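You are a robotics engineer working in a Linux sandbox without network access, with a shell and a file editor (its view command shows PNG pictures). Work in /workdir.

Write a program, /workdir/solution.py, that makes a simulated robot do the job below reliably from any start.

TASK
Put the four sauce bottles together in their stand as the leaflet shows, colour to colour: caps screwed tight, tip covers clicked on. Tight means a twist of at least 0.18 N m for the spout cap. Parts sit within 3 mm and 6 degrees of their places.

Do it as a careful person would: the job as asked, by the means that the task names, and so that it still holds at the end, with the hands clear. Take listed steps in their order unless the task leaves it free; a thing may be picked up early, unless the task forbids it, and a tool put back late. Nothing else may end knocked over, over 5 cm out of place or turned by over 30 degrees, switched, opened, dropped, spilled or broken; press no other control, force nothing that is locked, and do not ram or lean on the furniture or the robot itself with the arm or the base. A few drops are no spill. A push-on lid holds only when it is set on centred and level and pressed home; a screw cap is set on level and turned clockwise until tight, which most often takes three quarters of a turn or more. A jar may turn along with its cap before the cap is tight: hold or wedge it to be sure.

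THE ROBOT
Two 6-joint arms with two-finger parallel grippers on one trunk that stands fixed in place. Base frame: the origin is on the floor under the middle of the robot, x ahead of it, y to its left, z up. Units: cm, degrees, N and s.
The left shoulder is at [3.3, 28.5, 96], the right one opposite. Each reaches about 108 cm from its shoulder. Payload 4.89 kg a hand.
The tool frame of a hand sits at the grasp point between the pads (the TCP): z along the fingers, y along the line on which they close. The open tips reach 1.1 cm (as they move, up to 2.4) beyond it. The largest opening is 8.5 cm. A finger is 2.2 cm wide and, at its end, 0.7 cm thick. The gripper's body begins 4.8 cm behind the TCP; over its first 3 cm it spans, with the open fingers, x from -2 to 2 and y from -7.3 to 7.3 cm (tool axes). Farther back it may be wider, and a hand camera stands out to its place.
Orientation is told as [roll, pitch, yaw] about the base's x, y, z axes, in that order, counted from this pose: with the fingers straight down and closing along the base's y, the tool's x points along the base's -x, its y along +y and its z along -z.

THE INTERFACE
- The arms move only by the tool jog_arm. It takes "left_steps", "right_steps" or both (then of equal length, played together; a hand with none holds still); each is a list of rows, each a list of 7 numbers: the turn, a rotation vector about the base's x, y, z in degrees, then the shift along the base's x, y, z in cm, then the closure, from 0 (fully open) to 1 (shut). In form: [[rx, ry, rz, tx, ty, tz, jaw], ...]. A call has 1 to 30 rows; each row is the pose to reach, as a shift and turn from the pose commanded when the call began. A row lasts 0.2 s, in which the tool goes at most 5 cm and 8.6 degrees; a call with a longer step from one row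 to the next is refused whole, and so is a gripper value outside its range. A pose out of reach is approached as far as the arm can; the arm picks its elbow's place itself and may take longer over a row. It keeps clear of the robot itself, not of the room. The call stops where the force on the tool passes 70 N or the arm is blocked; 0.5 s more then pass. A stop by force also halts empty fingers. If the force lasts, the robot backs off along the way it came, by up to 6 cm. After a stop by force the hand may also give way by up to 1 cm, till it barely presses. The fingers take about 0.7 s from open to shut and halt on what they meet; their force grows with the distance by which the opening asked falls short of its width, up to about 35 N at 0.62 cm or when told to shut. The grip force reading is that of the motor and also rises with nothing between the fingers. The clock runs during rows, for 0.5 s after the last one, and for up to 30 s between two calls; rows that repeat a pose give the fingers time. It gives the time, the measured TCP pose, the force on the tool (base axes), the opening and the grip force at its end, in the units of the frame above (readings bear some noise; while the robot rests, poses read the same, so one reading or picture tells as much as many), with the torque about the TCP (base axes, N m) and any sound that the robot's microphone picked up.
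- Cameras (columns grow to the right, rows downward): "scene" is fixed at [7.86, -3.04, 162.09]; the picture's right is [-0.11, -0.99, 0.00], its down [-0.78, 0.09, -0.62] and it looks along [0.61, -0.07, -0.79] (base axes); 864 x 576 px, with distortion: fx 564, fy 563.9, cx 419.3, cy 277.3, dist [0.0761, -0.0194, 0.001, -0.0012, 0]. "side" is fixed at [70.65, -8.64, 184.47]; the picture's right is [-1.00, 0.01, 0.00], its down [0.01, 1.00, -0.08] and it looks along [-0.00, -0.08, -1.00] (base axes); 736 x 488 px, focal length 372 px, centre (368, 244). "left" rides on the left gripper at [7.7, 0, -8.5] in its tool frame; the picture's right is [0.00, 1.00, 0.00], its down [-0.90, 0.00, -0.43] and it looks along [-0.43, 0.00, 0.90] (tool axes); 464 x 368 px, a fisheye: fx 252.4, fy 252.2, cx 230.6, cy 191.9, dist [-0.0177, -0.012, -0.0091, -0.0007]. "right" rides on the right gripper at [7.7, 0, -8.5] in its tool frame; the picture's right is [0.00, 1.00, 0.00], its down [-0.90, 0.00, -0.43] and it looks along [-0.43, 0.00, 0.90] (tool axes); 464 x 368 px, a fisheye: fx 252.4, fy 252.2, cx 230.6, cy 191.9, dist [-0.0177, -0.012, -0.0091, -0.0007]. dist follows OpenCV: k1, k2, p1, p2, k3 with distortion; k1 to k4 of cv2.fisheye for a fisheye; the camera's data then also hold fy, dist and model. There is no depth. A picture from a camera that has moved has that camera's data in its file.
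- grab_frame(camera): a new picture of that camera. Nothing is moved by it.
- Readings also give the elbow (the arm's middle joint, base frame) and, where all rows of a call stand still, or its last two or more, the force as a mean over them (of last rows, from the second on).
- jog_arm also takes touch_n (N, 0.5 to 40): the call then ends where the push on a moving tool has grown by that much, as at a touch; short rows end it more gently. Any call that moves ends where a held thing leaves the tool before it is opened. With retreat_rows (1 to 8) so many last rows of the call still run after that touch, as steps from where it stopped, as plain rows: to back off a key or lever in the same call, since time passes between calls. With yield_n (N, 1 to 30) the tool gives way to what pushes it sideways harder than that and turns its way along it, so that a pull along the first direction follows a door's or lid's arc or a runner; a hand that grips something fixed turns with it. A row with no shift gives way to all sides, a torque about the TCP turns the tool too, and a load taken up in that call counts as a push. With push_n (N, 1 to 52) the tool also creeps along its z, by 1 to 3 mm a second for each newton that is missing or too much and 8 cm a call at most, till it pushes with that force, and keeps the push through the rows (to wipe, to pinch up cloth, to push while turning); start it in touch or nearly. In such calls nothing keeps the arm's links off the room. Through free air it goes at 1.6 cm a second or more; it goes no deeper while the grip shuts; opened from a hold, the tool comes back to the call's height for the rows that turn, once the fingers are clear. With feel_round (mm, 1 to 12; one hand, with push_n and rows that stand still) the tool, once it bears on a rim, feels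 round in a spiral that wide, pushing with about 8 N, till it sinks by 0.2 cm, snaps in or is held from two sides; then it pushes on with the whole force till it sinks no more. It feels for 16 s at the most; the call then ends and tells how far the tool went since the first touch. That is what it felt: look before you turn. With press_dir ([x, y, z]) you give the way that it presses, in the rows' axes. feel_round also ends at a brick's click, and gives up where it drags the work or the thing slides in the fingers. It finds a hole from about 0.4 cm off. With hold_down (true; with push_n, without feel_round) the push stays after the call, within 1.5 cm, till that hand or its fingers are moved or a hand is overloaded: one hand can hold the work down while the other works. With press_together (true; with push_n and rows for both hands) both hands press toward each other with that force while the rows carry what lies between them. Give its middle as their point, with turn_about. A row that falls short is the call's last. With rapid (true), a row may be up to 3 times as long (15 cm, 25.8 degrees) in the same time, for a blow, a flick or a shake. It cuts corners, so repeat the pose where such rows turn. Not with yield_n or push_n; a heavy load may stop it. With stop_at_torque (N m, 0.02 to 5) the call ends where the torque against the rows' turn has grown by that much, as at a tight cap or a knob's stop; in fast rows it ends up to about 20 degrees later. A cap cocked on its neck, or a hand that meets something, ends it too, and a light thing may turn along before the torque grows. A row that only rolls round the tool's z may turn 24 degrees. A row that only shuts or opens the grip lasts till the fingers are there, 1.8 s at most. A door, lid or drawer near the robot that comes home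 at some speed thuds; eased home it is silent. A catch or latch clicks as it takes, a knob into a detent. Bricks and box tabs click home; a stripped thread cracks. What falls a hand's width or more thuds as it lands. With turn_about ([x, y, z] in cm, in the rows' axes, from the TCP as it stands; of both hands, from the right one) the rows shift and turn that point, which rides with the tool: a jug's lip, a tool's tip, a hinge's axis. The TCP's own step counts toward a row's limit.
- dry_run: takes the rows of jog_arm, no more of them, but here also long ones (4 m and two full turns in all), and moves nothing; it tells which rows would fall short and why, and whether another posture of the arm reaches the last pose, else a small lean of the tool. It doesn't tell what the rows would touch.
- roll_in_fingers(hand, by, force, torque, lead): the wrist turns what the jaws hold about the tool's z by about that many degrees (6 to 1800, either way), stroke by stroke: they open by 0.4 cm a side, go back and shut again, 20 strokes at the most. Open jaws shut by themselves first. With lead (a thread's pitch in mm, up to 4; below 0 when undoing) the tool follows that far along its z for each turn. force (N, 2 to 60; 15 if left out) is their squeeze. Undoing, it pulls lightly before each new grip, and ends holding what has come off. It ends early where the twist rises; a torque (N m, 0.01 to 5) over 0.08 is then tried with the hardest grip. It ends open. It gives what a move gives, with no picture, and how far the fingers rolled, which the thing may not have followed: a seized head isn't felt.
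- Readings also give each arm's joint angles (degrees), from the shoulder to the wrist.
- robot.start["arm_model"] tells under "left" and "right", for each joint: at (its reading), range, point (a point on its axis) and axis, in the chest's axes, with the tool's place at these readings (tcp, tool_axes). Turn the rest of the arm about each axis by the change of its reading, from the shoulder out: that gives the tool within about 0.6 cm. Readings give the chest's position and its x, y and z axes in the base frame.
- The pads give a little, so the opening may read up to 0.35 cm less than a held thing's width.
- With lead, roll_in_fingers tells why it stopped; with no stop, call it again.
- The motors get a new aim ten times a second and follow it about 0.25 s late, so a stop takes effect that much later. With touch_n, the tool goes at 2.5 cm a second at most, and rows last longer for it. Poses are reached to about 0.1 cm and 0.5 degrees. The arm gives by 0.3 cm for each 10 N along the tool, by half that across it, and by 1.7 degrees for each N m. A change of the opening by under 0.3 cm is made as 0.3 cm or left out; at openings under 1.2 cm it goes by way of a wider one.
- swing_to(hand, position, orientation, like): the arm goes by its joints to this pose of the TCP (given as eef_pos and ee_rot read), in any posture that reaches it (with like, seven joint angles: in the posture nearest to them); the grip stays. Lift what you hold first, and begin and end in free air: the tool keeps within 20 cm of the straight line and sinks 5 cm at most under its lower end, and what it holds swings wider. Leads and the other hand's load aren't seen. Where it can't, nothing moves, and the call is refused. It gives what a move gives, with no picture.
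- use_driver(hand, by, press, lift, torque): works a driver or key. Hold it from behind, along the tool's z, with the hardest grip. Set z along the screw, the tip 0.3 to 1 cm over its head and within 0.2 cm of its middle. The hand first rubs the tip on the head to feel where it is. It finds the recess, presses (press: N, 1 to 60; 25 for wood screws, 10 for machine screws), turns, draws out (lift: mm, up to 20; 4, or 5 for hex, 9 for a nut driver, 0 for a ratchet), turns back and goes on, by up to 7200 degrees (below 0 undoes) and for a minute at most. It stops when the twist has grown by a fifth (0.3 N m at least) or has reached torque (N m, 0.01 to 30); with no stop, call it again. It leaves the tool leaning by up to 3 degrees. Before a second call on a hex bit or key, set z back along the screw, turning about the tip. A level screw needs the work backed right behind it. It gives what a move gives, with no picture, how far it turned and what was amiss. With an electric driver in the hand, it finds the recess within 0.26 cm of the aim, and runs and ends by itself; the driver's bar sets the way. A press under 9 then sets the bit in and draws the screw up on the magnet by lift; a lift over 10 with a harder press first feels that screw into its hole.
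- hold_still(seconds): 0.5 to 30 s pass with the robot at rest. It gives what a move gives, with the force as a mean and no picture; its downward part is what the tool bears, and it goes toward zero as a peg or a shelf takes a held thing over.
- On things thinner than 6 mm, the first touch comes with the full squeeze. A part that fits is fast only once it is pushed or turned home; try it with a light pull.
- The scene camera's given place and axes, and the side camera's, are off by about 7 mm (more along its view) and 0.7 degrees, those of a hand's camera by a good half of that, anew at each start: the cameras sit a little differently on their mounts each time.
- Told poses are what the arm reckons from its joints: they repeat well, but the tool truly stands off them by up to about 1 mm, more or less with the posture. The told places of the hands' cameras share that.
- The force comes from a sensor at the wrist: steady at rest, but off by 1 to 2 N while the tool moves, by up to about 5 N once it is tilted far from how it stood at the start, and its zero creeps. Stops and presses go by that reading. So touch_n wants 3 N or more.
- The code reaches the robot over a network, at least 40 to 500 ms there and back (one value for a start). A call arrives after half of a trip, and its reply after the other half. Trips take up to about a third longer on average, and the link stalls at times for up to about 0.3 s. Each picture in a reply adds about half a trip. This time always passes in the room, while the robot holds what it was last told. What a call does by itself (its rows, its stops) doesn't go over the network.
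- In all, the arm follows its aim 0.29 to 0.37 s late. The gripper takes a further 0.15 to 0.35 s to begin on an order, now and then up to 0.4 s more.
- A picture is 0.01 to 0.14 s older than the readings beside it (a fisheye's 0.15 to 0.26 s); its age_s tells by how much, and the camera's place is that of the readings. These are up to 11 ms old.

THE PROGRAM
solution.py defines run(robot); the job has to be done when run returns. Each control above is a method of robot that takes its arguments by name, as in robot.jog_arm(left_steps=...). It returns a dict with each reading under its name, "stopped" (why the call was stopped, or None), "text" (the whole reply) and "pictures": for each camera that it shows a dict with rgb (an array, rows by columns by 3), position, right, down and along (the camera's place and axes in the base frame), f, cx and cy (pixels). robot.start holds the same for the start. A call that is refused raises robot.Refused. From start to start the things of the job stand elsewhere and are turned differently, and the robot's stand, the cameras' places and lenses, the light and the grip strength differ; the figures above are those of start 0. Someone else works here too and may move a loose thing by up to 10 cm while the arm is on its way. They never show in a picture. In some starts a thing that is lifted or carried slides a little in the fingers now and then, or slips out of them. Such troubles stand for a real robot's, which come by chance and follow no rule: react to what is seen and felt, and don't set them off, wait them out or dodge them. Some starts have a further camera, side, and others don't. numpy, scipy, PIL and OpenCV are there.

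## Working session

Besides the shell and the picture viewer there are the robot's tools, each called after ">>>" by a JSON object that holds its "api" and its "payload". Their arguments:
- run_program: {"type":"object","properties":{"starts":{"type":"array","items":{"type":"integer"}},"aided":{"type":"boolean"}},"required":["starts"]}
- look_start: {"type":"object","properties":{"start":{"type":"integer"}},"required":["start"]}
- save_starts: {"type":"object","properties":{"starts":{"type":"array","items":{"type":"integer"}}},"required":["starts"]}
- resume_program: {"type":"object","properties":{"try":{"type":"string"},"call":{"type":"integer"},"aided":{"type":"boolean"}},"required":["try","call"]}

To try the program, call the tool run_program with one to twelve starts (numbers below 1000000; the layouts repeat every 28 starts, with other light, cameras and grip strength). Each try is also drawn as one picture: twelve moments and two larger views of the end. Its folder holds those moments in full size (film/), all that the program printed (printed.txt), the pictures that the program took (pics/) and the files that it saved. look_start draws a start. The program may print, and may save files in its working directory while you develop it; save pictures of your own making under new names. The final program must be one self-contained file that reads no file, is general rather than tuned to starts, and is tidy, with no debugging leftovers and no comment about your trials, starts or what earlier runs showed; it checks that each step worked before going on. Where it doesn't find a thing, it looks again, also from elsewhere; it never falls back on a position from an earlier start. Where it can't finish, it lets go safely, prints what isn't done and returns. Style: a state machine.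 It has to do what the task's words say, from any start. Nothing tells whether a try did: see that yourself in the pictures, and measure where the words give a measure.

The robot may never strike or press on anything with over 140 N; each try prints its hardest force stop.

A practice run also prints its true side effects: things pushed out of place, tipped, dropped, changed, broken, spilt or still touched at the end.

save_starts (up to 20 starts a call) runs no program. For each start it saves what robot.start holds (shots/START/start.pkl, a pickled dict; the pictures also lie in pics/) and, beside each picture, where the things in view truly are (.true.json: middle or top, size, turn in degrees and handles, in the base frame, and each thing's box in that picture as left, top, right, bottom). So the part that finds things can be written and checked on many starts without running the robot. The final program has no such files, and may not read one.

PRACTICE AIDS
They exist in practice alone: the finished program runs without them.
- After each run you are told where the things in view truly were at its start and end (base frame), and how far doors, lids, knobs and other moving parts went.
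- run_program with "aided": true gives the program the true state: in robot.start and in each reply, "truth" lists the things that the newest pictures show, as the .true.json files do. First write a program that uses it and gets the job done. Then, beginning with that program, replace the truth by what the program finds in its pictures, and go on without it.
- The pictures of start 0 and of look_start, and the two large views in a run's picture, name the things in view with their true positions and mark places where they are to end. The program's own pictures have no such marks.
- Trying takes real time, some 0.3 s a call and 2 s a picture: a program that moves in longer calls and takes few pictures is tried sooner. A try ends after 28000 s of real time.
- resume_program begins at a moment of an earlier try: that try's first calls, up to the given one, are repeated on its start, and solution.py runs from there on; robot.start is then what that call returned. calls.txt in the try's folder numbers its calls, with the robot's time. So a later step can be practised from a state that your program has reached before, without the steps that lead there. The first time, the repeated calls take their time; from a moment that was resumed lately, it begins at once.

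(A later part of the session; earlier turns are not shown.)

```bash
cd /workdir/dev; ls; wc -l src/*; cat build.sh use.sh; cat src/1_base.py src/2_parts.py
```

```text
__pycache__
ba.py
build.sh
crop.py
ev.py
harness.py
kin.py
lay.py
learnhand.py
m.py
mont.py
p.sh
probe.py
sol.py
src
sub.py
use.sh
vis.py
z.py
  216 src/1_base.py
  238 src/2_parts.py
  183 src/3_vision.py
  221 src/4_survey.py
  180 src/5_fits.py
  277 src/6_arm.py
  258 src/7_plan.py
  410 src/8_job.py
 1983 total
#!/bin/bash
cd /workdir; cat dev/src/[0-9]*.py > dev/sol.py
#!/bin/bash
# use.sh 'keyword arguments of harness.run'
cd /workdir; dev/build.sh
cat > solution.py <<F
import sys; sys.path.insert(0,'/workdir/dev')
import harness
def run(robot): harness.run(robot,$1)
F
"""Put four sauce bottles together in their stand, colour to colour.

The program is a state machine (class Job). It surveys the table with the hand cameras and then
works through the leaflet: bottles, neck seals, drip valves, spout caps, tightening, tip covers.
Each part is looked at right before it is taken, again in the hand, and once more in its place.

Units are cm, degrees, N and N m. Places are in the robot's base frame unless told otherwise.
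"""
from collections import Counter, namedtuple
from functools import lru_cache
from itertools import combinations, permutations, product
from math import acos, asin, atan2, cos, degrees, hypot, radians, sin, sqrt

import cv2
import numpy as np
from scipy.ndimage import map_coordinates
from scipy.optimize import least_squares, linear_sum_assignment
from scipy.spatial.transform import Rotation

HANDS = ("right", "left")
UP = np.array([0.0, 0.0, 1.0])
FLAT = np.array([1.0, 1.0, 0.0])


class Setback(Exception):
    """A step did not work; it may be tried again after a fresh look."""


# ---------------------------------------------------------------------------------- geometry

def norm(v):
    return np.linalg.norm(v, axis=-1)


def unit(v):
    v = np.asarray(v, float)
    return v / (norm(v)[..., None] + 1e-12)


def heading(azimuth):
    return np.array([cos(radians(azimuth)), sin(radians(azimuth)), 0.0])


def azimuth_of(v):
    return degrees(atan2(v[1], v[0]))


def angle_between(a, b):
    return degrees(acos(np.clip(unit(a) @ unit(b), -1, 1)))


def turn(vector):
    """The rotation matrix of a rotation vector in degrees."""
    return cv2.Rodrigues(np.radians(np.asarray(vector, float)))[0]


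def turn_vector(matrix):
    return Rotation.from_matrix(matrix).as_rotvec(degrees=True)


def swing(a, b):
    """The shortest rotation vector that takes direction a to direction b."""
    return unit(np.cross(a, b)) * angle_between(a, b)


def across(axis):
    """Two unit vectors at right angles to an axis and to each other."""
    first = unit(np.cross(axis, UP if abs(axis[2]) < 0.9 else [1.0, 0.0, 0.0]))
    return first, np.cross(axis, first)


def at_height(point, z):
    return np.array([point[0], point[1], z], float)


def grid(*ranges):
    """All points of a lattice, one per row."""
    return np.stack(np.meshgrid(*ranges, indexing="ij"), -1).reshape(-1, len(ranges))


def span(half, step):
    return np.arange(-round(half / step), round(half / step) + 1) * step


def box_distance(offset, half):
    """The signed distance to a box, of points given from its middle along its axes."""
    excess = np.abs(offset) - half
    return norm(np.maximum(excess, 0)) + np.minimum(excess.max(-1), 0)


class Frame:
    """An origin with two level axes, u and v."""

    def __init__(self, origin, yaw):
        self.origin, self.yaw = np.asarray(origin, float), yaw
        self.u, self.v = heading(yaw), heading(yaw + 90)
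        self.axes = np.array([self.u, self.v, UP])

    def point(self, local):
        return self.origin + np.asarray(local, float) @ self.axes

    def local(self, points):
        return (points - self.origin) @ self.axes.T


# --------------------------------------------------------------------------------- the robot

FINGERS_DOWN = np.diag([-1.0, 1.0, -1.0])
FULL_OPENING = 8.53
PAD_HALF_WIDTH, PAD_THICKNESS, PAD_LENGTH = 1.1, 0.7, 3.75
ARM_BASE = {"right": np.array([6.0, -42.0, 96.0]), "left": np.array([6.0, 42.0, 96.0])}
UPPER_ARM, FOREARM, WRIST_SIDE, WRIST_STEP, WRIST_TO_TCP = 42.5, 39.2, 13.4, 10.0, 24.2
JOINT_RANGE = np.array([[-165, 165], [-90, 107], [14, 159], [-61, 268], [20, 160], [-171, 171]])
CAMERA_PLACE = np.array([7.7, 0.0, -8.5])
CAMERA_AXES = Rotation.from_matrix(np.array([[0, 1, 0], [-0.902, 0, -0.4316], [-0.4316, 0, 0.902]]).T).as_matrix()

Posture = namedtuple("Posture", "joints balls")


class Pose(namedtuple("Pose", "position rotation")):
    def shifted(self, offset):
        return Pose(self.position + offset, self.rotation)

    def turned(self, vector, about):
        return Pose(about + turn(vector) @ (self.position - about), turn(vector) @ self.rotation)

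    def gap(self, other):
        """The distance and the angle to another pose."""
        return norm(other.position - self.position), norm(turn_vector(other.rotation @ self.rotation.T))

    @property
    def lean(self):
        return angle_between(self.rotation[:, 2], -UP)

    @property
    def eye(self):
        return self.position + self.rotation @ CAMERA_PLACE


def aim(yaw, lean=0.0, toward=0.0):
    """A tool orientation: fingers down and turned by yaw, then leant toward an azimuth."""
    return turn(np.cross(heading(toward), UP) * lean) @ turn(UP * yaw) @ FINGERS_DOWN


def reach_of_tips(opening):
    """How far the finger tips stand beyond the TCP at an opening."""
    return sqrt(5.75 ** 2 - (opening / 2 - 0.55) ** 2) - 3.3


def posture(hand, position, rotation):
    """The joint angles of a pose and balls that fill the arm; None if it is out of reach."""
    side = 1 if hand == "right" else -1
    base, forward = ARM_BASE[hand], rotation[:, 2]
    wrist = position - WRIST_TO_TCP * forward - base
    radius = hypot(wrist[0], wrist[1])
    if radius < 25:
        return None
    pan = atan2(wrist[1], wrist[0]) - side * asin(WRIST_SIDE / radius)
    out, lateral = np.array([cos(pan), sin(pan), 0]), np.array([-sin(pan), cos(pan), 0])
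    pitch = atan2(-(forward @ out), -forward[2])
    step = cos(pitch) * out - sin(pitch) * UP
    inner = wrist - WRIST_STEP * step
    ahead, above = inner @ out, inner[2]
    bend = (ahead ** 2 + above ** 2 - UPPER_ARM ** 2 - FOREARM ** 2) / (2 * UPPER_ARM * FOREARM)
    if abs(bend) > 1:
        return None
    elbow = acos(bend)
    lift = atan2(ahead, above) - atan2(FOREARM * sin(elbow), UPPER_ARM + FOREARM * cos(elbow))
    joints = np.degrees([side * pan, lift, elbow, lift + elbow - pitch, acos(side * forward @ lateral),
                         atan2(side * step @ rotation[:, 1], -step @ rotation[:, 0])])
    if (joints < JOINT_RANGE[:, 0]).any() or (joints > JOINT_RANGE[:, 1]).any():
        return None
    end = ahead * out + above * UP
    knee = UPPER_ARM * (sin(lift) * out + cos(lift) * UP)
    centres = [wrist - 5 * step, inner, inner - 3 * step, (inner + end) / 2, end - 3 * side * lateral,
               end, end + (knee - end) / 6, end + (knee - end) / 3]
    return Posture(joints, np.c_[base + np.array(centres), np.full(len(centres), 4.8)])


def pose_of(hand, joints):
    """The pose that joint angles give."""
    side = 1 if hand == "right" else -1
    lift, elbow, fold, tilt, roll = np.radians(joints[1:])
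    out, lateral, pitch = heading(side * joints[0]), heading(side * joints[0] + 90), lift + elbow - fold
    step = cos(pitch) * out - sin(pitch) * UP
    forward = side * cos(tilt) * lateral - sin(tilt) * (sin(pitch) * out + cos(pitch) * UP)
    x_axis = -cos(roll) * step - side * sin(roll) * np.cross(forward, step)
    wrist = sum(length * (sin(angle) * out + cos(angle) * UP) for length, angle in ((UPPER_ARM, lift),
                                                                                  (FOREARM, lift + elbow)))
    wrist += ARM_BASE[hand] + side * WRIST_SIDE * lateral + WRIST_STEP * step
    return Pose(wrist + WRIST_TO_TCP * forward, np.array([x_axis, np.cross(forward, x_axis), forward]).T)


@lru_cache(maxsize=64)
def hand_balls(opening):
    """Balls (x, y, z, radius) in the tool frame that outline the hand at an opening."""
    inner, tip = opening / 2, reach_of_tips(opening)
    finger = [(x, inner + y, tip - back, 0.0) for x in (-PAD_HALF_WIDTH, 0, PAD_HALF_WIDTH)
              for y, back in ((0, 0), (0.7, 0), (0, 1.2), (1.3, 0.65), (0, 2.4), (1.3, 1.8), (1.3, 3))]
    for x in (-0.8, 0.8):
        finger += [(x, inner + 1.0, tip - 4.9, 1.0), (x, (inner + 2.3) / 2, tip / 2 - 6.5, 1.1)]
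        for share in (0, 0.33, 0.67, 1):
            finger.append((x * 0.8, (1 - share) * (inner + 2.45) + share * 6.3,
                           (1 - share) * (tip - 5.1) - share * 8.4, 0.8))
    finger += [(0, 1.2, -6.5, 1.8), (0, 3.2, -8.7, 1.8)]
    body = [(0, 0, z, 4.1) for z in (-13, -16, -19, -22, -25, -27)]
    body += [(0, 0, -9, 2.2), (2.6, 0, -11.3, 1.3), (5.2, 0, -11.5, 1.0), (8.1, 0, -10, 1.9),
             (-4.3, 0.7, -9.7, 1.8), (-4.3, -0.7, -9.7, 1.8), (-4.2, 0, -11.3, 2.0)]
    return np.array(finger + [(x, -y, z, r) for x, y, z, r in finger] + body)


def placed(balls, position, rotation):
    """Balls of the tool frame in the base frame."""
    return np.c_[position + balls[:, :3] @ rotation.T, balls[:, 3]]


# --------------------------------------------------------------------------------- the parts

class Shape:
    """A solid of revolution, given by its outline as (radius, height) corners."""

    STEP, BORDER = 0.04, 1.0

    def __init__(self, outline):
        self.outline = np.array(outline, float)
        self.radius, self.height = self.outline.max(0)
        self.size = hypot(self.radius, self.height / 2)
        radii = np.arange(0, self.radius + self.BORDER, self.STEP)
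        heights = np.arange(-self.BORDER, self.height + self.BORDER, self.STEP)
        closed = self.outline
        if closed[0, 0] == 0:
            closed = np.vstack([closed[1:-1], closed[-2:0:-1] * [-1, 1]])
        closed = closed.astype(np.float32)
        self.field = np.array([[-cv2.pointPolygonTest(closed, (r, h), True) for h in heights] for r in radii])
        self.limit = np.array([[0, -self.BORDER], [radii[-1], heights[-1]]])

    def distance(self, radius, height):
        """The signed distance to the surface."""
        r, h = np.minimum(radius, self.limit[1, 0]), np.clip(height, *self.limit[:, 1])
        inside = map_coordinates(self.field, [r / self.STEP, (h + self.BORDER) / self.STEP], order=1, mode="nearest")
        return inside + np.hypot(radius - r, height - h)


BOTTLE_RADIUS, BOTTLE_HEIGHT, SHOULDER, NECK_RADIUS, MOUTH_RADIUS = 2.5, 13.0, 11.2, 1.7, 1.45
LABEL_BAND = (5.7, 9.7)
SEAL_RADIUS, SEAL_CORD = 2.05, 0.25
SHAPES = {
    "bottle": Shape([(0, 0), (BOTTLE_RADIUS, 0), (BOTTLE_RADIUS, SHOULDER), (NECK_RADIUS, SHOULDER),
                     (NECK_RADIUS, BOTTLE_HEIGHT), (0, BOTTLE_HEIGHT)]),
    "seal": Shape([(SEAL_RADIUS + SEAL_CORD * cos(a), SEAL_CORD + SEAL_CORD * sin(a))
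                   for a in np.radians(np.arange(0, 360, 45))]),
    "valve": Shape([(0, 0), (1.42, 0), (1.42, 0.6), (1.75, 0.6), (1.75, 0.85), (0.6, 0.85), (0.6, 1.95), (0, 1.95)]),
    "cap": Shape([(0, 0), (2.21, 0), (2.21, 2.2), (1.6, 2.74), (1.22, 2.74), (0.57, 4.6), (0.33, 4.6), (0.33, 5.4),
                  (0, 5.5)]),
    "cover": Shape([(0, 0), (0.7, 0), (0.7, 1.5), (0.5, 1.8), (0, 1.8)]),
}
SAUCES = ("brown", "yellow", "red", "green")
SEATS = {"bottle": 0.0, "seal": 11.2, "valve": 12.35, "cap": 11.75, "cover": 16.3}  # bases over the cup's floor

TABLE_TOP, TABLE_DEPTH = 72.0, 76.0
TRAY_FLOOR, TRAY_RIM, RIM_WIDTH, RIB_TOP, RIB_HALF = 72.6, 73.3, 0.9, 73.4, (1.4, 2.8)
STAND_HALF, CUP_FLOOR, CUP_RIM, CUP_RADII = np.array([14.4, 5.0, 2.4]), 73.0, 76.8, (2.65, 2.9)
CUPS = np.array([[u, 0.7, 0.0] for u in (-10.65, -3.55, 3.55, 10.65)])
STAND_LABELS = np.array([[u, -4.16, 2.2] for u in (-10.59, -3.53, 3.53, 10.59)])
LABEL_HALF, LABEL_LEAN = (3.28, 1.0), 18.0
LEAFLET_WIDTH, LEAFLET_LENGTH, LEAFLET_LEAN, LEAFLET_FOOT = 42.0, 30.0, 25.0, 20.0


def colour_of(kind, sauce):
    return {"seal": "black", "valve": "blue"}.get(kind, sauce)


class Part:
    """A part with its middle and its axis, which points up once the part is in its place."""

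    def __init__(self, kind, colour, middle, axis=UP):
        self.kind, self.colour, self.shape = kind, colour, SHAPES[kind]
        self.middle, self.axis = np.array(middle, float), unit(axis)

    def __str__(self):
        return f"{self.colour} {self.kind}"

    def moved(self, middle, axis=None):
        return Part(self.kind, self.colour, middle, self.axis if axis is None else axis)

    def carried(self, position, rotation):
        """The part that is given in a tool's frame, in the base frame."""
        return self.moved(position + rotation @ self.middle, rotation @ self.axis)

    def relative_to(self, position, rotation):
        return self.moved(rotation.T @ (self.middle - position), rotation.T @ self.axis)

    def point(self, height):
        """The point on the axis at a height over the part's own base."""
        return self.middle + self.axis * (height - self.shape.height / 2)

    @property
    def top(self):
        return self.point(self.shape.height)

    @property
    def tilt(self):
        return angle_between(self.axis, UP)

    @property
    def lowest(self):
        radii, heights = self.shape.outline.T
        slope = sqrt(max(0.0, 1 - self.axis[2] ** 2))
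        return self.point(0)[2] + (heights * self.axis[2] - radii * slope).min()

    def resting_on(self, floor):
        return self.moved(self.middle + UP * (floor - self.lowest))

    def distance(self, points):
        offset = points - self.point(0)
        height = offset @ self.axis
        return self.shape.distance(np.sqrt(np.maximum((offset ** 2).sum(-1) - height ** 2, 0)), height)

    def miss(self, origin, rays):
        """By how much each ray passes the part's coloured surface; below zero where it meets it."""
        if self.kind == "bottle":
            return self.miss_label(origin, rays)
        along = (rays @ (self.middle - origin))[:, None]
        for count, half in ((21, self.shape.size), (9, self.shape.size / 10)):
            along = along + np.linspace(-half, half, count)
            distance = self.distance(origin + along[..., None] * rays[:, None])
            along = np.take_along_axis(along, distance.argmin(1)[:, None], 1)
        return distance.min(1)

    def miss_label(self, origin, rays):
        offset, rise = origin - self.point(np.mean(LABEL_BAND)), rays @ self.axis
        sideways = rays - rise[:, None] * self.axis
        slope = norm(sideways) + 1e-9
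        nearest = -(sideways @ offset) / slope ** 2
        radius = norm(offset - (offset @ self.axis) * self.axis + nearest[:, None] * sideways)
        entry = nearest - np.sqrt(np.maximum(BOTTLE_RADIUS ** 2 - radius ** 2, 0.05)) / slope
        beyond = (np.abs(offset @ self.axis + entry * rise) - np.ptp(LABEL_BAND) / 2) * slope
        return np.maximum(radius - BOTTLE_RADIUS + 0.07, beyond)

    def circles(self, rings, count):
        """Points on circles round the axis, each circle given as (radius, height)."""
        first, second = across(self.axis)
        angles = np.linspace(0, 2 * np.pi, count, endpoint=False)[:, None]
        return np.array([self.point(h) + r * (first * np.cos(angles) + second * np.sin(angles)) for r, h in rings])

    def balls(self):
        """Points on the outline, as balls without a radius."""
        rings = [(r, h) for r, h in self.shape.outline if r > 0]
        if self.kind == "bottle":
            rings += [(self.shape.radius, h) for h in (2.5, 5, 7.5)]
        return np.pad(self.circles(rings, 8).reshape(-1, 3), ((0, 0), (0, 1)))


class Room:
    """What is known of the table and of the things on it."""

    def __init__(self):
        self.table = None
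        self.table_width = None
        self.stand = None
        self.order = None
        self.leaflet = None
        self.trays = []
        self.ribs = []
        self.loose = []
        self.fitted = {}

    @property
    def parts(self):
        return self.loose + list(self.fitted.values())

    def cup(self, colour):
        return at_height(self.stand.point(CUPS[self.order.index(colour)]), CUP_FLOOR)

    def seat(self, kind, sauce):
        """A part as it sits once it is fitted."""
        bottle = self.fitted.get(("bottle", sauce))
        foot = at_height(bottle.middle, CUP_FLOOR) if bottle else self.cup(sauce)
        return Part(kind, colour_of(kind, sauce), foot + UP * (SEATS[kind] + SHAPES[kind].height / 2))

    def stack(self, sauce):
        return [part for (_, name), part in self.fitted.items() if name == sauce]

    def move_stand(self, stand):
        """Take over a new place of the stand; what stands in it has gone along if it has really moved."""
        if self.stand and norm(stand.point(CUPS) - self.stand.point(CUPS)).max() > 0.25:
            for part in self.fitted.values():
                part.middle = stand.point(self.stand.local(part.middle))
        self.stand = stand

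    def move_stack(self, sauce, point):
        for part in self.stack(sauce):
            part.middle = at_height(point, part.middle[2])

    def floor_under(self, points):
        on_tray = sum((np.abs(frame.local(points)[..., :2]) < half).all(-1) for frame, half in self.trays)
        return TABLE_TOP + (TRAY_FLOOR - TABLE_TOP) * (on_tray > 0)

    def inside_table(self, points):
        """How far points lie inside the table's outline."""
        half = np.array([self.table_width, TABLE_DEPTH]) / 2
        return -box_distance(self.table.local(points)[..., :2] - half, half)

    def to_walls(self, points):
        local = self.table.local(points)
        return np.minimum(self.table_width - local[..., 0], TABLE_DEPTH - local[..., 1])

    def to_leaflet(self, points):
        u, v, z = np.moveaxis(self.leaflet.local(points), -1, 0)
        lean = radians(LEAFLET_LEAN)
        excess = np.stack([np.abs(u) - LEAFLET_WIDTH / 2, np.maximum(z * sin(lean) - v * cos(lean), v - LEAFLET_FOOT),
                           z - LEAFLET_LENGTH * cos(lean)], -1)
        return norm(np.maximum(excess, 0)) + np.minimum(excess.max(-1), 0)

    def to_stand(self, points):
        local = self.stand.local(points)
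        return np.minimum(box_distance(local - [0, 0, 1.6], [*STAND_HALF[:2], 1.6]),
                          box_distance(local - [0, CUPS[0, 1], STAND_HALF[2]], [13.6, CUP_RADII[1], STAND_HALF[2]]))

    def to_ground(self, points):
        """The distance to the table top, the trays and their ribs."""
        height = points[..., 2]
        nearest = height - TABLE_TOP
        for frame, half in self.trays:
            outside = box_distance(frame.local(points)[..., :2], half)
            for beside, top in ((outside, TRAY_FLOOR), (np.abs(outside + RIM_WIDTH / 2) - RIM_WIDTH / 2, TRAY_RIM)):
                over = height - top
                nearest = np.minimum(nearest, np.hypot(np.maximum(beside, 0), np.maximum(over, 0))
                                     + np.minimum(np.maximum(beside, over), 0))
        for frame in self.ribs:
            nearest = np.minimum(nearest, box_distance(frame.local(points), [*RIB_HALF, RIB_TOP - TABLE_TOP - 0.1]))
        return nearest

    def to_steps(self, points):
        """The level distance to the table's edge, the trays' rims and the ribs."""
        nearest = [self.inside_table(points)]
        nearest += [np.abs(box_distance(frame.local(points)[..., :2], half) + 0.5) - 0.5 for frame, half in self.trays]
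        nearest += [box_distance(frame.local(points)[..., :2], RIB_HALF) for frame in self.ribs]
        return np.min(nearest, 0)

    def to_things(self, points, skip=()):
        """The distance to walls, leaflet, stand and parts, less a margin for what is known only roughly."""
        nearest = np.minimum(np.minimum(self.to_walls(points), self.to_leaflet(points)) - 0.4, self.to_stand(points))
        for part in self.parts:
            near = norm(points - part.middle) < part.shape.size + 8
            if part not in skip and near.any():
                nearest[near] = np.minimum(nearest[near], part.distance(points[near]))
        return nearest

    def hides(self, eye, point, skip=()):
        """Whether the leaflet, the stand or a bottle with its parts is in the line of sight to a point."""
        small = [part for part in self.loose if part.kind != "bottle"]
        line = np.linspace(eye, point + unit(eye - point), 80)
        return bool((np.minimum(self.to_things(line, [*skip, *small]), 9)[self.to_walls(line) > 1] < 0.3).any())
```

```bash
cd /workdir/dev; cat src/8_job.py
```

```text
# ------------------------------------------------------------------------------------ the job

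# For the look over the table: x, y, yaw and lean of each hand, high over everything.
SURVEY = {"left": ((44, 24, 45, 0), (58, 28, 10, 0), (62, 6, 0, 0)),
          "right": ((52, -10, 45, 0), (70, -16, 45, 0), (76, -36, 10, 0), (86, -22, -10, 20))}
SURVEY_HEIGHT = 107.0
CLOSE_LOOK = ((1, 0, 8), (-0.5, 0, 14), (-2, 0, 20))
WIDE_LOOK = ((0, 0, 18), (0, 0, 24), (0, 0, 12))
# Over the part's final place: where it meets the rim if it is off centre, and below what it has gone in.
ENTRY = {"bottle": (3.8, 0.6), "seal": (2.0, 2.3), "valve": (0.65, 0.35), "cap": (1.45, 1.1), "cover": (0.95, 0.55)}
NUDGES = [np.zeros(3)] + [radius * heading(angle + 100 * radius) for radius, step in ((0.17, 90), (0.33, 60))
                          for angle in range(0, 360, step)]
RUN_DOWN, TIGHT_TORQUE = 840.0, 0.28
MOST_SETBACKS = 8


class Job:
    """The state machine: each state is a method that returns the next state."""

    def __init__(self, robot):
        self.link, self.room = Link(robot), Room()
        self.arms = right, left = [Arm(self.link, hand, self.room) for hand in HANDS]
        right.other, left.other = left, right
        self.tight, self.setbacks = set(), Counter()
        self.kind = self.sauce = self.part = self.grasp = self.first_look = None

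    def run(self):
        state = self.survey
        while state:
            try:
                state = state()
            except Setback as setback:
                print(f"Setback in {state.__name__} ({self.sauce} {self.kind}): {setback}")
                self.setbacks[self.kind, self.sauce] += 1
                state = self.recover if self.setbacks[self.kind, self.sauce] < MOST_SETBACKS else self.give_up

    @property
    def arm(self):
        return self.grasp.arm

    @property
    def seat(self):
        return self.room.seat(self.kind, self.sauce)

    # ---- looking

    def look_over_table(self):
        views = []
        for arm in self.arms[::-1]:
            arm.other.park()
            pictures = []
            for x, y, yaw, lean in SURVEY[arm.hand]:
                arm.travel(Pose(np.array([x, y, SURVEY_HEIGHT]), aim(yaw, lean, yaw)), FULL_OPENING)
                pictures.append(arm.picture())
            if arm.lens is None:
                arm.lens = Lens(pictures[0])
                arm.lens.calibrate(pictures)
            views += [View(picture, arm.lens, FULL_OPENING) for picture in pictures]
        return views

    def survey(self):
        """Find the stand, what surrounds it, and all parts."""
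        room = self.room
        for arm in self.arms:
            if arm.pose.position[2] < SURVEY_HEIGHT:
                arm.back_off(np.array([-3, 0, SURVEY_HEIGHT + 3 - arm.pose.position[2]]))
        views = self.look_over_table()
        found = find_stand(views)
        if found is None:
            raise Setback("the stand is not in view")
        room.table, room.table_width = find_table(views, found[0])
        room.leaflet = find_leaflet(views, room.table, room.table_width)
        room.trays = find_trays(views, room)
        room.stand, room.order = found
        for kind in SEATS:
            for colour, count in Counter(colour_of(kind, sauce) for sauce in SAUCES).items():
                room.loose += detect(views, room, kind, colour, count)
        room.ribs = [Frame(at_height(part.middle, TABLE_TOP), room.table.yaw)
                     for part in room.loose if part.kind == "seal"]
        return self.next_step

    def locate_stand(self, arm):
        """Find the stand anew, from several places in front of it."""
        room, views = self.room, []
        for along in (0, 9, -9):
            views.append(arm.look_at(room.stand.point([along, 0, 7]), ((0, 0, 22), (0, 0, 28)), room.parts, -room.stand.v))
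            found = find_stand(views)
            if found:
                room.move_stand(found[0])
                return
        raise Setback("the stand is not in view")

    def next_step(self):
        """Choose what is to be done next, in the leaflet's order."""
        room = self.room
        for kind in SEATS:
            slack = [sauce for sauce in room.order if sauce not in self.tight] if kind == "cover" else []
            lacking = [sauce for sauce in room.order if (kind, sauce) not in room.fitted]
            if slack or lacking:
                self.kind = "twist" if slack else kind
                self.sauce = min(slack or lacking, key=lambda sauce: self.setbacks[self.kind, sauce] // 2)
                return self.tighten if slack else self.find_part
        return self.finish

    def find_part(self):
        """Choose a part for this step and have a close look at it."""
        room, colour = self.room, colour_of(self.kind, self.sauce)
        parts = [part for part in room.loose if (part.kind, part.colour) == (self.kind, colour)]
        if not parts:
            self.part = None
            return self.search
        plans = [(plan_grasp(self.arms, part, self.sauce), part) for part in parts]
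        grasp, self.part = min(plans, key=lambda plan: plan[0].cost if plan[0] else np.inf)
        arm = grasp.arm if grasp else self.arms[0]
        arm.other.park()
        point = self.part.top if self.kind == "bottle" and self.part.tilt < 10 else self.part.middle
        self.first_look = arm.look_at(point, CLOSE_LOOK, [self.part])
        if not self.update_part([self.first_look]):
            return self.search
        self.grasp = plan_grasp(self.arms, self.part, self.sauce)
        if self.grasp is None:
            raise Setback(f"there is no way to take the {self.part}")
        return self.pick_up

    def update_part(self, views):
        """Take over where pictures show the part; tells whether they do."""
        seen = refit(self.part, views, self.room)
        self.room.loose.remove(self.part)
        if seen:
            self.part = seen
            self.room.loose.append(seen)
        return seen is not None

    def search(self):
        """Look for a part that is missing: round its last place, then all over the table."""
        room, arm, colour = self.room, self.arms[0], colour_of(self.kind, self.sauce)

        def lookouts():
            if self.part:
                arm.other.park()
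                place = at_height(self.part.middle, TABLE_TOP + (BOTTLE_HEIGHT if self.kind == "bottle" else 0))
                yield [arm.look_at(place, WIDE_LOOK, side=side) for side in (-room.stand.v, room.stand.u)]
            yield self.look_over_table()
            for u, v in product((-12, 12), (-9, 9)):
                yield [arm.look_at(room.stand.point([u, v, 0]), WIDE_LOOK)]

        for views in lookouts():
            found = detect(views, room, self.kind, colour, 1)
            if found:
                room.loose += found
                return self.find_part
        raise Setback(f"the {colour} {self.kind} is nowhere to be seen")

    # ---- taking and bringing

    def pick_up(self):
        arm, room = self.arm, self.room
        arm.other.park()
        arm.travel(self.grasp.approach, self.grasp.hold.opening)
        view, before = arm.look(), self.part
        if not self.update_part([view]):
            return self.search
        if norm(self.part.middle - before.middle) > 0.8 or not self.update_part([view, self.first_look]):
            raise Setback(f"the {before} has moved")
        grasp = self.grasp = plan_grasp([arm], self.part, self.sauce)
        if grasp is None:
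            raise Setback(f"there is no way to take the {self.part}")
        if arm.pose.gap(grasp.approach)[0] > 1.0 or arm.pose.gap(grasp.approach)[1] > 6:
            arm.travel(grasp.approach, grasp.hold.opening)
        arm.opening = grasp.hold.opening
        arm.settle(grasp.approach)
        if not arm.glide(grasp.pose):
            raise Setback(f"the fingers met something on their way to the {self.part}")
        arm.settle(grasp.pose)
        arm.grip(0.0)
        if abs(arm.width - grasp.hold.width) > (0.7 if grasp.hold.skew else 0.3):
            raise Setback(f"the fingers have closed to {arm.width} cm on the {self.part}")
        room.loose.remove(self.part)
        arm.held, arm.held_width = grasp.held, arm.width
        arm.back_off(grasp.approach.position - grasp.pose.position)
        return self.bring if grasp.purpose == "fit" else self.set_aside

    def set_aside(self):
        """Set the held part down where it can be taken better."""
        arm, grasp = self.arm, self.grasp
        purpose = "move" if grasp.purpose == "move" else "raise"
        rotation = drop_rotation(arm.pose.rotation, arm.held, purpose)
        drop = (plan_drop(arm, arm.held, grasp.hold, rotation, self.part, self.sauce, purpose == "move")
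                or plan_drop(arm, arm.held, grasp.hold, rotation, self.part, self.sauce, False))
        if drop is None:
            raise Setback(f"there is no free spot for the {self.part}")
        arm.travel(drop.pose.shifted(UP * APPROACH))
        arm.shift(-UP * (APPROACH - 1.2), step=0.5, touch_n=4)
        if not self.link.reply["stopped"]:
            arm.shift(-UP * 1.6, step=0.15, touch_n=4)
        self.part = drop.part
        self.room.loose.append(drop.part)
        arm.release(grasp.hold.opening)
        arm.back_off(APPROACH * unit(UP - arm.pose.rotation[:, 2]))
        return self.find_part

    def bring(self):
        """Carry the part over its seat and see exactly where both are."""
        arm = self.arm
        for _ in range(4):
            rotation = plan_fitting(arm, arm.held, self.sauce)
            if rotation is None:
                return self.set_aside
            arm.travel(hover_over(arm.held, rotation, self.seat))
            view, held, seat = arm.look(), arm.held, self.seat
            if not self.see_seat(view):
                self.locate_stand(arm)
                continue
            self.see_load(view)
            if (norm(arm.held.middle - held.middle) < 0.5 and angle_between(arm.held.axis, held.axis) < 8
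                    and norm(self.seat.middle - seat.middle) < 0.8):
                return self.set_on
        raise Setback(f"the {self.part} and its seat do not keep their places")

    def see_load(self, view):
        """Take over how the part sits between the pads: it may have slid along them or turned about their line."""
        arm = self.arm
        load, pose = arm.load, arm.pose
        if load.kind == "seal":
            centre, score = fit_ring([view], load.middle, SEAL_EDGES, 0.6)
            seen = load.moved(centre) if score > 0.1 else None
        else:
            fit = fit_expected(load, [view], (0.12, 0.04, 0.12), (2.0, 0.7, 2.0), pose.rotation)
            seen = fit.part if fit and fit.error < LOOSEST_FIT else None
        if seen is None:
            raise Setback(f"the {load} is not seen between the fingers")
        arm.held = seen.relative_to(*pose)

    def see_seat(self, view):
        """Take over where a picture shows what the part goes on; tells whether it does."""
        room = self.room
        if self.kind == "bottle":
            stand = refine_stand([view], room.stand)
            cover = label_cover([view], stand.point(LABEL_SPOTS))[range(4), [SAUCES.index(name) for name in room.order]]
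            if np.sort(cover)[2] < 0.45:
                return False
            room.move_stand(stand)
            return True
        if self.kind in ("seal", "valve"):
            point = find_mouth([view], room.fitted["bottle", self.sauce].top)
        elif self.kind == "cap":
            point = find_flange([view], room.fitted["valve", self.sauce])
        else:
            fit = fit_expected(room.fitted["cap", self.sauce], [view], (0.5, 0.5, 0.04), (0.5, 0.5, 0.5))
            point = fit.part.middle if fit and fit.error < LOOSEST_FIT else None
        if point is not None:
            room.move_stack(self.sauce, point)
        return point is not None

    # ---- fitting

    def set_on(self):
        """Lower the part into its seat; where it meets a rim, try right beside."""
        arm, seat = self.arm, self.seat
        rim, inside = ENTRY[self.kind]
        rotation = upright(arm.pose.rotation, arm.held)
        home = Pose(seat.middle - rotation @ arm.held.middle, rotation)
        arm.settle(Pose(at_height(home.position, arm.pose.position[2]), rotation))
        for nudge in NUDGES:
            arm.settle(home.shifted(nudge + UP * (rim + 0.45)))
            arm.shift(-UP * (rim + 0.8), step=0.2 if self.kind == "bottle" else 0.12, touch_n=4)
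            if arm.load.middle[2] - seat.middle[2] < inside:
                if self.kind != "seal":
                    self.room.move_stack(self.sauce, arm.load.middle)
                return {"seal": self.push_seal, "cap": self.run_down, "cover": self.click_on}.get(self.kind, self.let_go)
            arm.back_off(UP * 0.5)
        raise Setback(f"the {self.part} does not go into its seat")

    def let_go(self):
        arm = self.arm
        self.room.fitted[self.kind, self.sauce] = self.seat.moved(at_height(arm.load.middle, self.seat.middle[2]))
        arm.release(self.grasp.hold.opening)
        arm.back_off(UP * APPROACH)
        return self.check_fit

    def push_seal(self):
        """Let the seal drop on the neck and push it down to the shoulder with the finger tips on either side."""
        arm, seal = self.arm, self.seat
        self.room.fitted[self.kind, self.sauce] = seal
        arm.release(HOLDS["seal"][0].opening)
        arm.back_off(UP * 2.0)
        arm.opening = 2 * NECK_RADIUS + 0.3
        home = Pose(seal.top + UP * reach_of_tips(arm.opening), arm.pose.rotation)
        arm.settle(home.shifted(UP * 2.6))
        for force in (18, 30, 40):
            arm.shift(UP * (home.position[2] - arm.pose.position[2] - 0.04 * force), step=0.2, touch_n=force)
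            if arm.pose.position[2] < home.position[2] + 0.1:
                break
        arm.back_off(UP * 6.0)
        return self.check_fit

    def run_down(self):
        """Screw the cap most of the way down, stroke by stroke, pushing lightly so that the thread takes."""
        arm, axis, left = self.arm, self.seat.middle, RUN_DOWN
        self.room.fitted[self.kind, self.sauce] = self.seat
        arm.held = None
        while True:
            angle = min(arm.room_to_turn(axis, -1), left)
            arm.twist(-angle, axis, push_n=12)
            left -= angle
            arm.grip(HOLDS["cap"][0].opening - 0.3)
            if left < 20:
                break
            arm.twist(min(arm.room_to_turn(axis, 1), left), axis)
            arm.grip(0.0)
            if abs(arm.width - HOLDS["cap"][0].width) > 0.3:
                raise Setback("the fingers have missed the cap")
        arm.back_off(UP * 6.0)
        return self.check_fit

    def click_on(self):
        """Let go of the cover and press it home with the shut finger tips."""
        arm, cover = self.arm, self.seat
        self.room.fitted[self.kind, self.sauce] = cover
        arm.shift(-UP * 0.4, step=0.1, touch_n=7)
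        arm.release(self.grasp.hold.opening)
        arm.back_off(APPROACH * unit(UP - arm.pose.rotation[:, 2]))
        rotation = turn(swing(arm.pose.rotation[:, 2], -UP)) @ arm.pose.rotation
        home = Pose(cover.top + UP * reach_of_tips(0.0), rotation)
        arm.travel(home.shifted(UP * 3.0), 0.0)
        arm.settle(home.shifted(UP * 0.9))
        for force in (28, 40, 52):
            arm.jog([(np.zeros(3), np.zeros(3))] * 10, push_n=force)
            if self.link.heard("snap"):
                break
        arm.back_off(UP * 4.0)
        return self.check_fit

    def check_fit(self):
        """See that the part sits in its place."""
        arm, part = self.arm, self.room.fitted[self.kind, self.sauce]
        arm.grip(6.0)
        view = arm.look()
        return self.next_step

    def tighten(self):
        """Hold the bottle with one hand and twist its cap with the other until it is tight."""
        plan = plan_tightening(self.arms, self.sauce)
        if plan is None:
            raise Setback("the hands cannot both get at the bottle")
        holder, twister, hold = plan.holder, plan.twister, HOLDS["cap"][0]
        axis = self.room.seat("cap", self.sauce).middle
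        twister.park()
        holder.travel(plan.before, BODY_OPENING)
        if not holder.glide(plan.body):
            raise Setback("the fingers met something on their way to the bottle")
        holder.grip(BODY_GRIP)
        twister.travel(plan.above, hold.opening)
        if not twister.glide(plan.skirt):
            raise Setback("the fingers met something on their way to the cap")
        for _ in range(16):
            if self.twist_cap(twister, axis):
                self.tight.add(self.sauce)
            twister.grip(hold.opening)
            if self.sauce in self.tight:
                break
            twister.twist(turn_vector(plan.skirt.rotation @ twister.pose.rotation.T)[2], axis)
            twister.settle(plan.skirt)
        twister.back_off(UP * 6.0)
        holder.grip(BODY_OPENING)
        holder.back_off(plan.before.position - plan.body.position)
        if self.sauce not in self.tight:
            raise Setback("the cap does not get tight")
        return self.next_step

    def twist_cap(self, arm, axis):
        """One stroke on a cap; tells whether it has become tight."""
        start, idle = arm.pose, arm.torque_about(axis)
        arm.grip(0.0)
        if not arm.twist(-STROKE, axis, step=5.0, stop_at_torque=0.07):
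            return False
        while arm.torque_about(axis) - idle < TIGHT_TORQUE:
            if start.gap(arm.pose)[1] > STROKE + 12:
                return False
            arm.twist(-2.5, axis)
        return True

    # ---- endings

    def recover(self):
        """Get the hands empty and clear, so that the step can begin anew."""
        for arm in self.arms:
            if arm.held and arm.width < arm.held_width - 0.45:
                arm.held = None
            elif arm.held:
                arm.back_off(UP * 3.0)
                return self.set_aside
            if arm.pose.position[2] < 100:
                arm.grip(min(arm.width + 1.2, FULL_OPENING))
                arm.back_off(APPROACH * unit(UP - arm.pose.rotation[:, 2]))
        return self.next_step if self.room.stand else self.survey

    def finish(self):
        for arm in self.arms:
            arm.park()
        print("All four bottles are put together.")

    def give_up(self):
        print("Not done.")


def run(robot):
    Job(robot).run()
```

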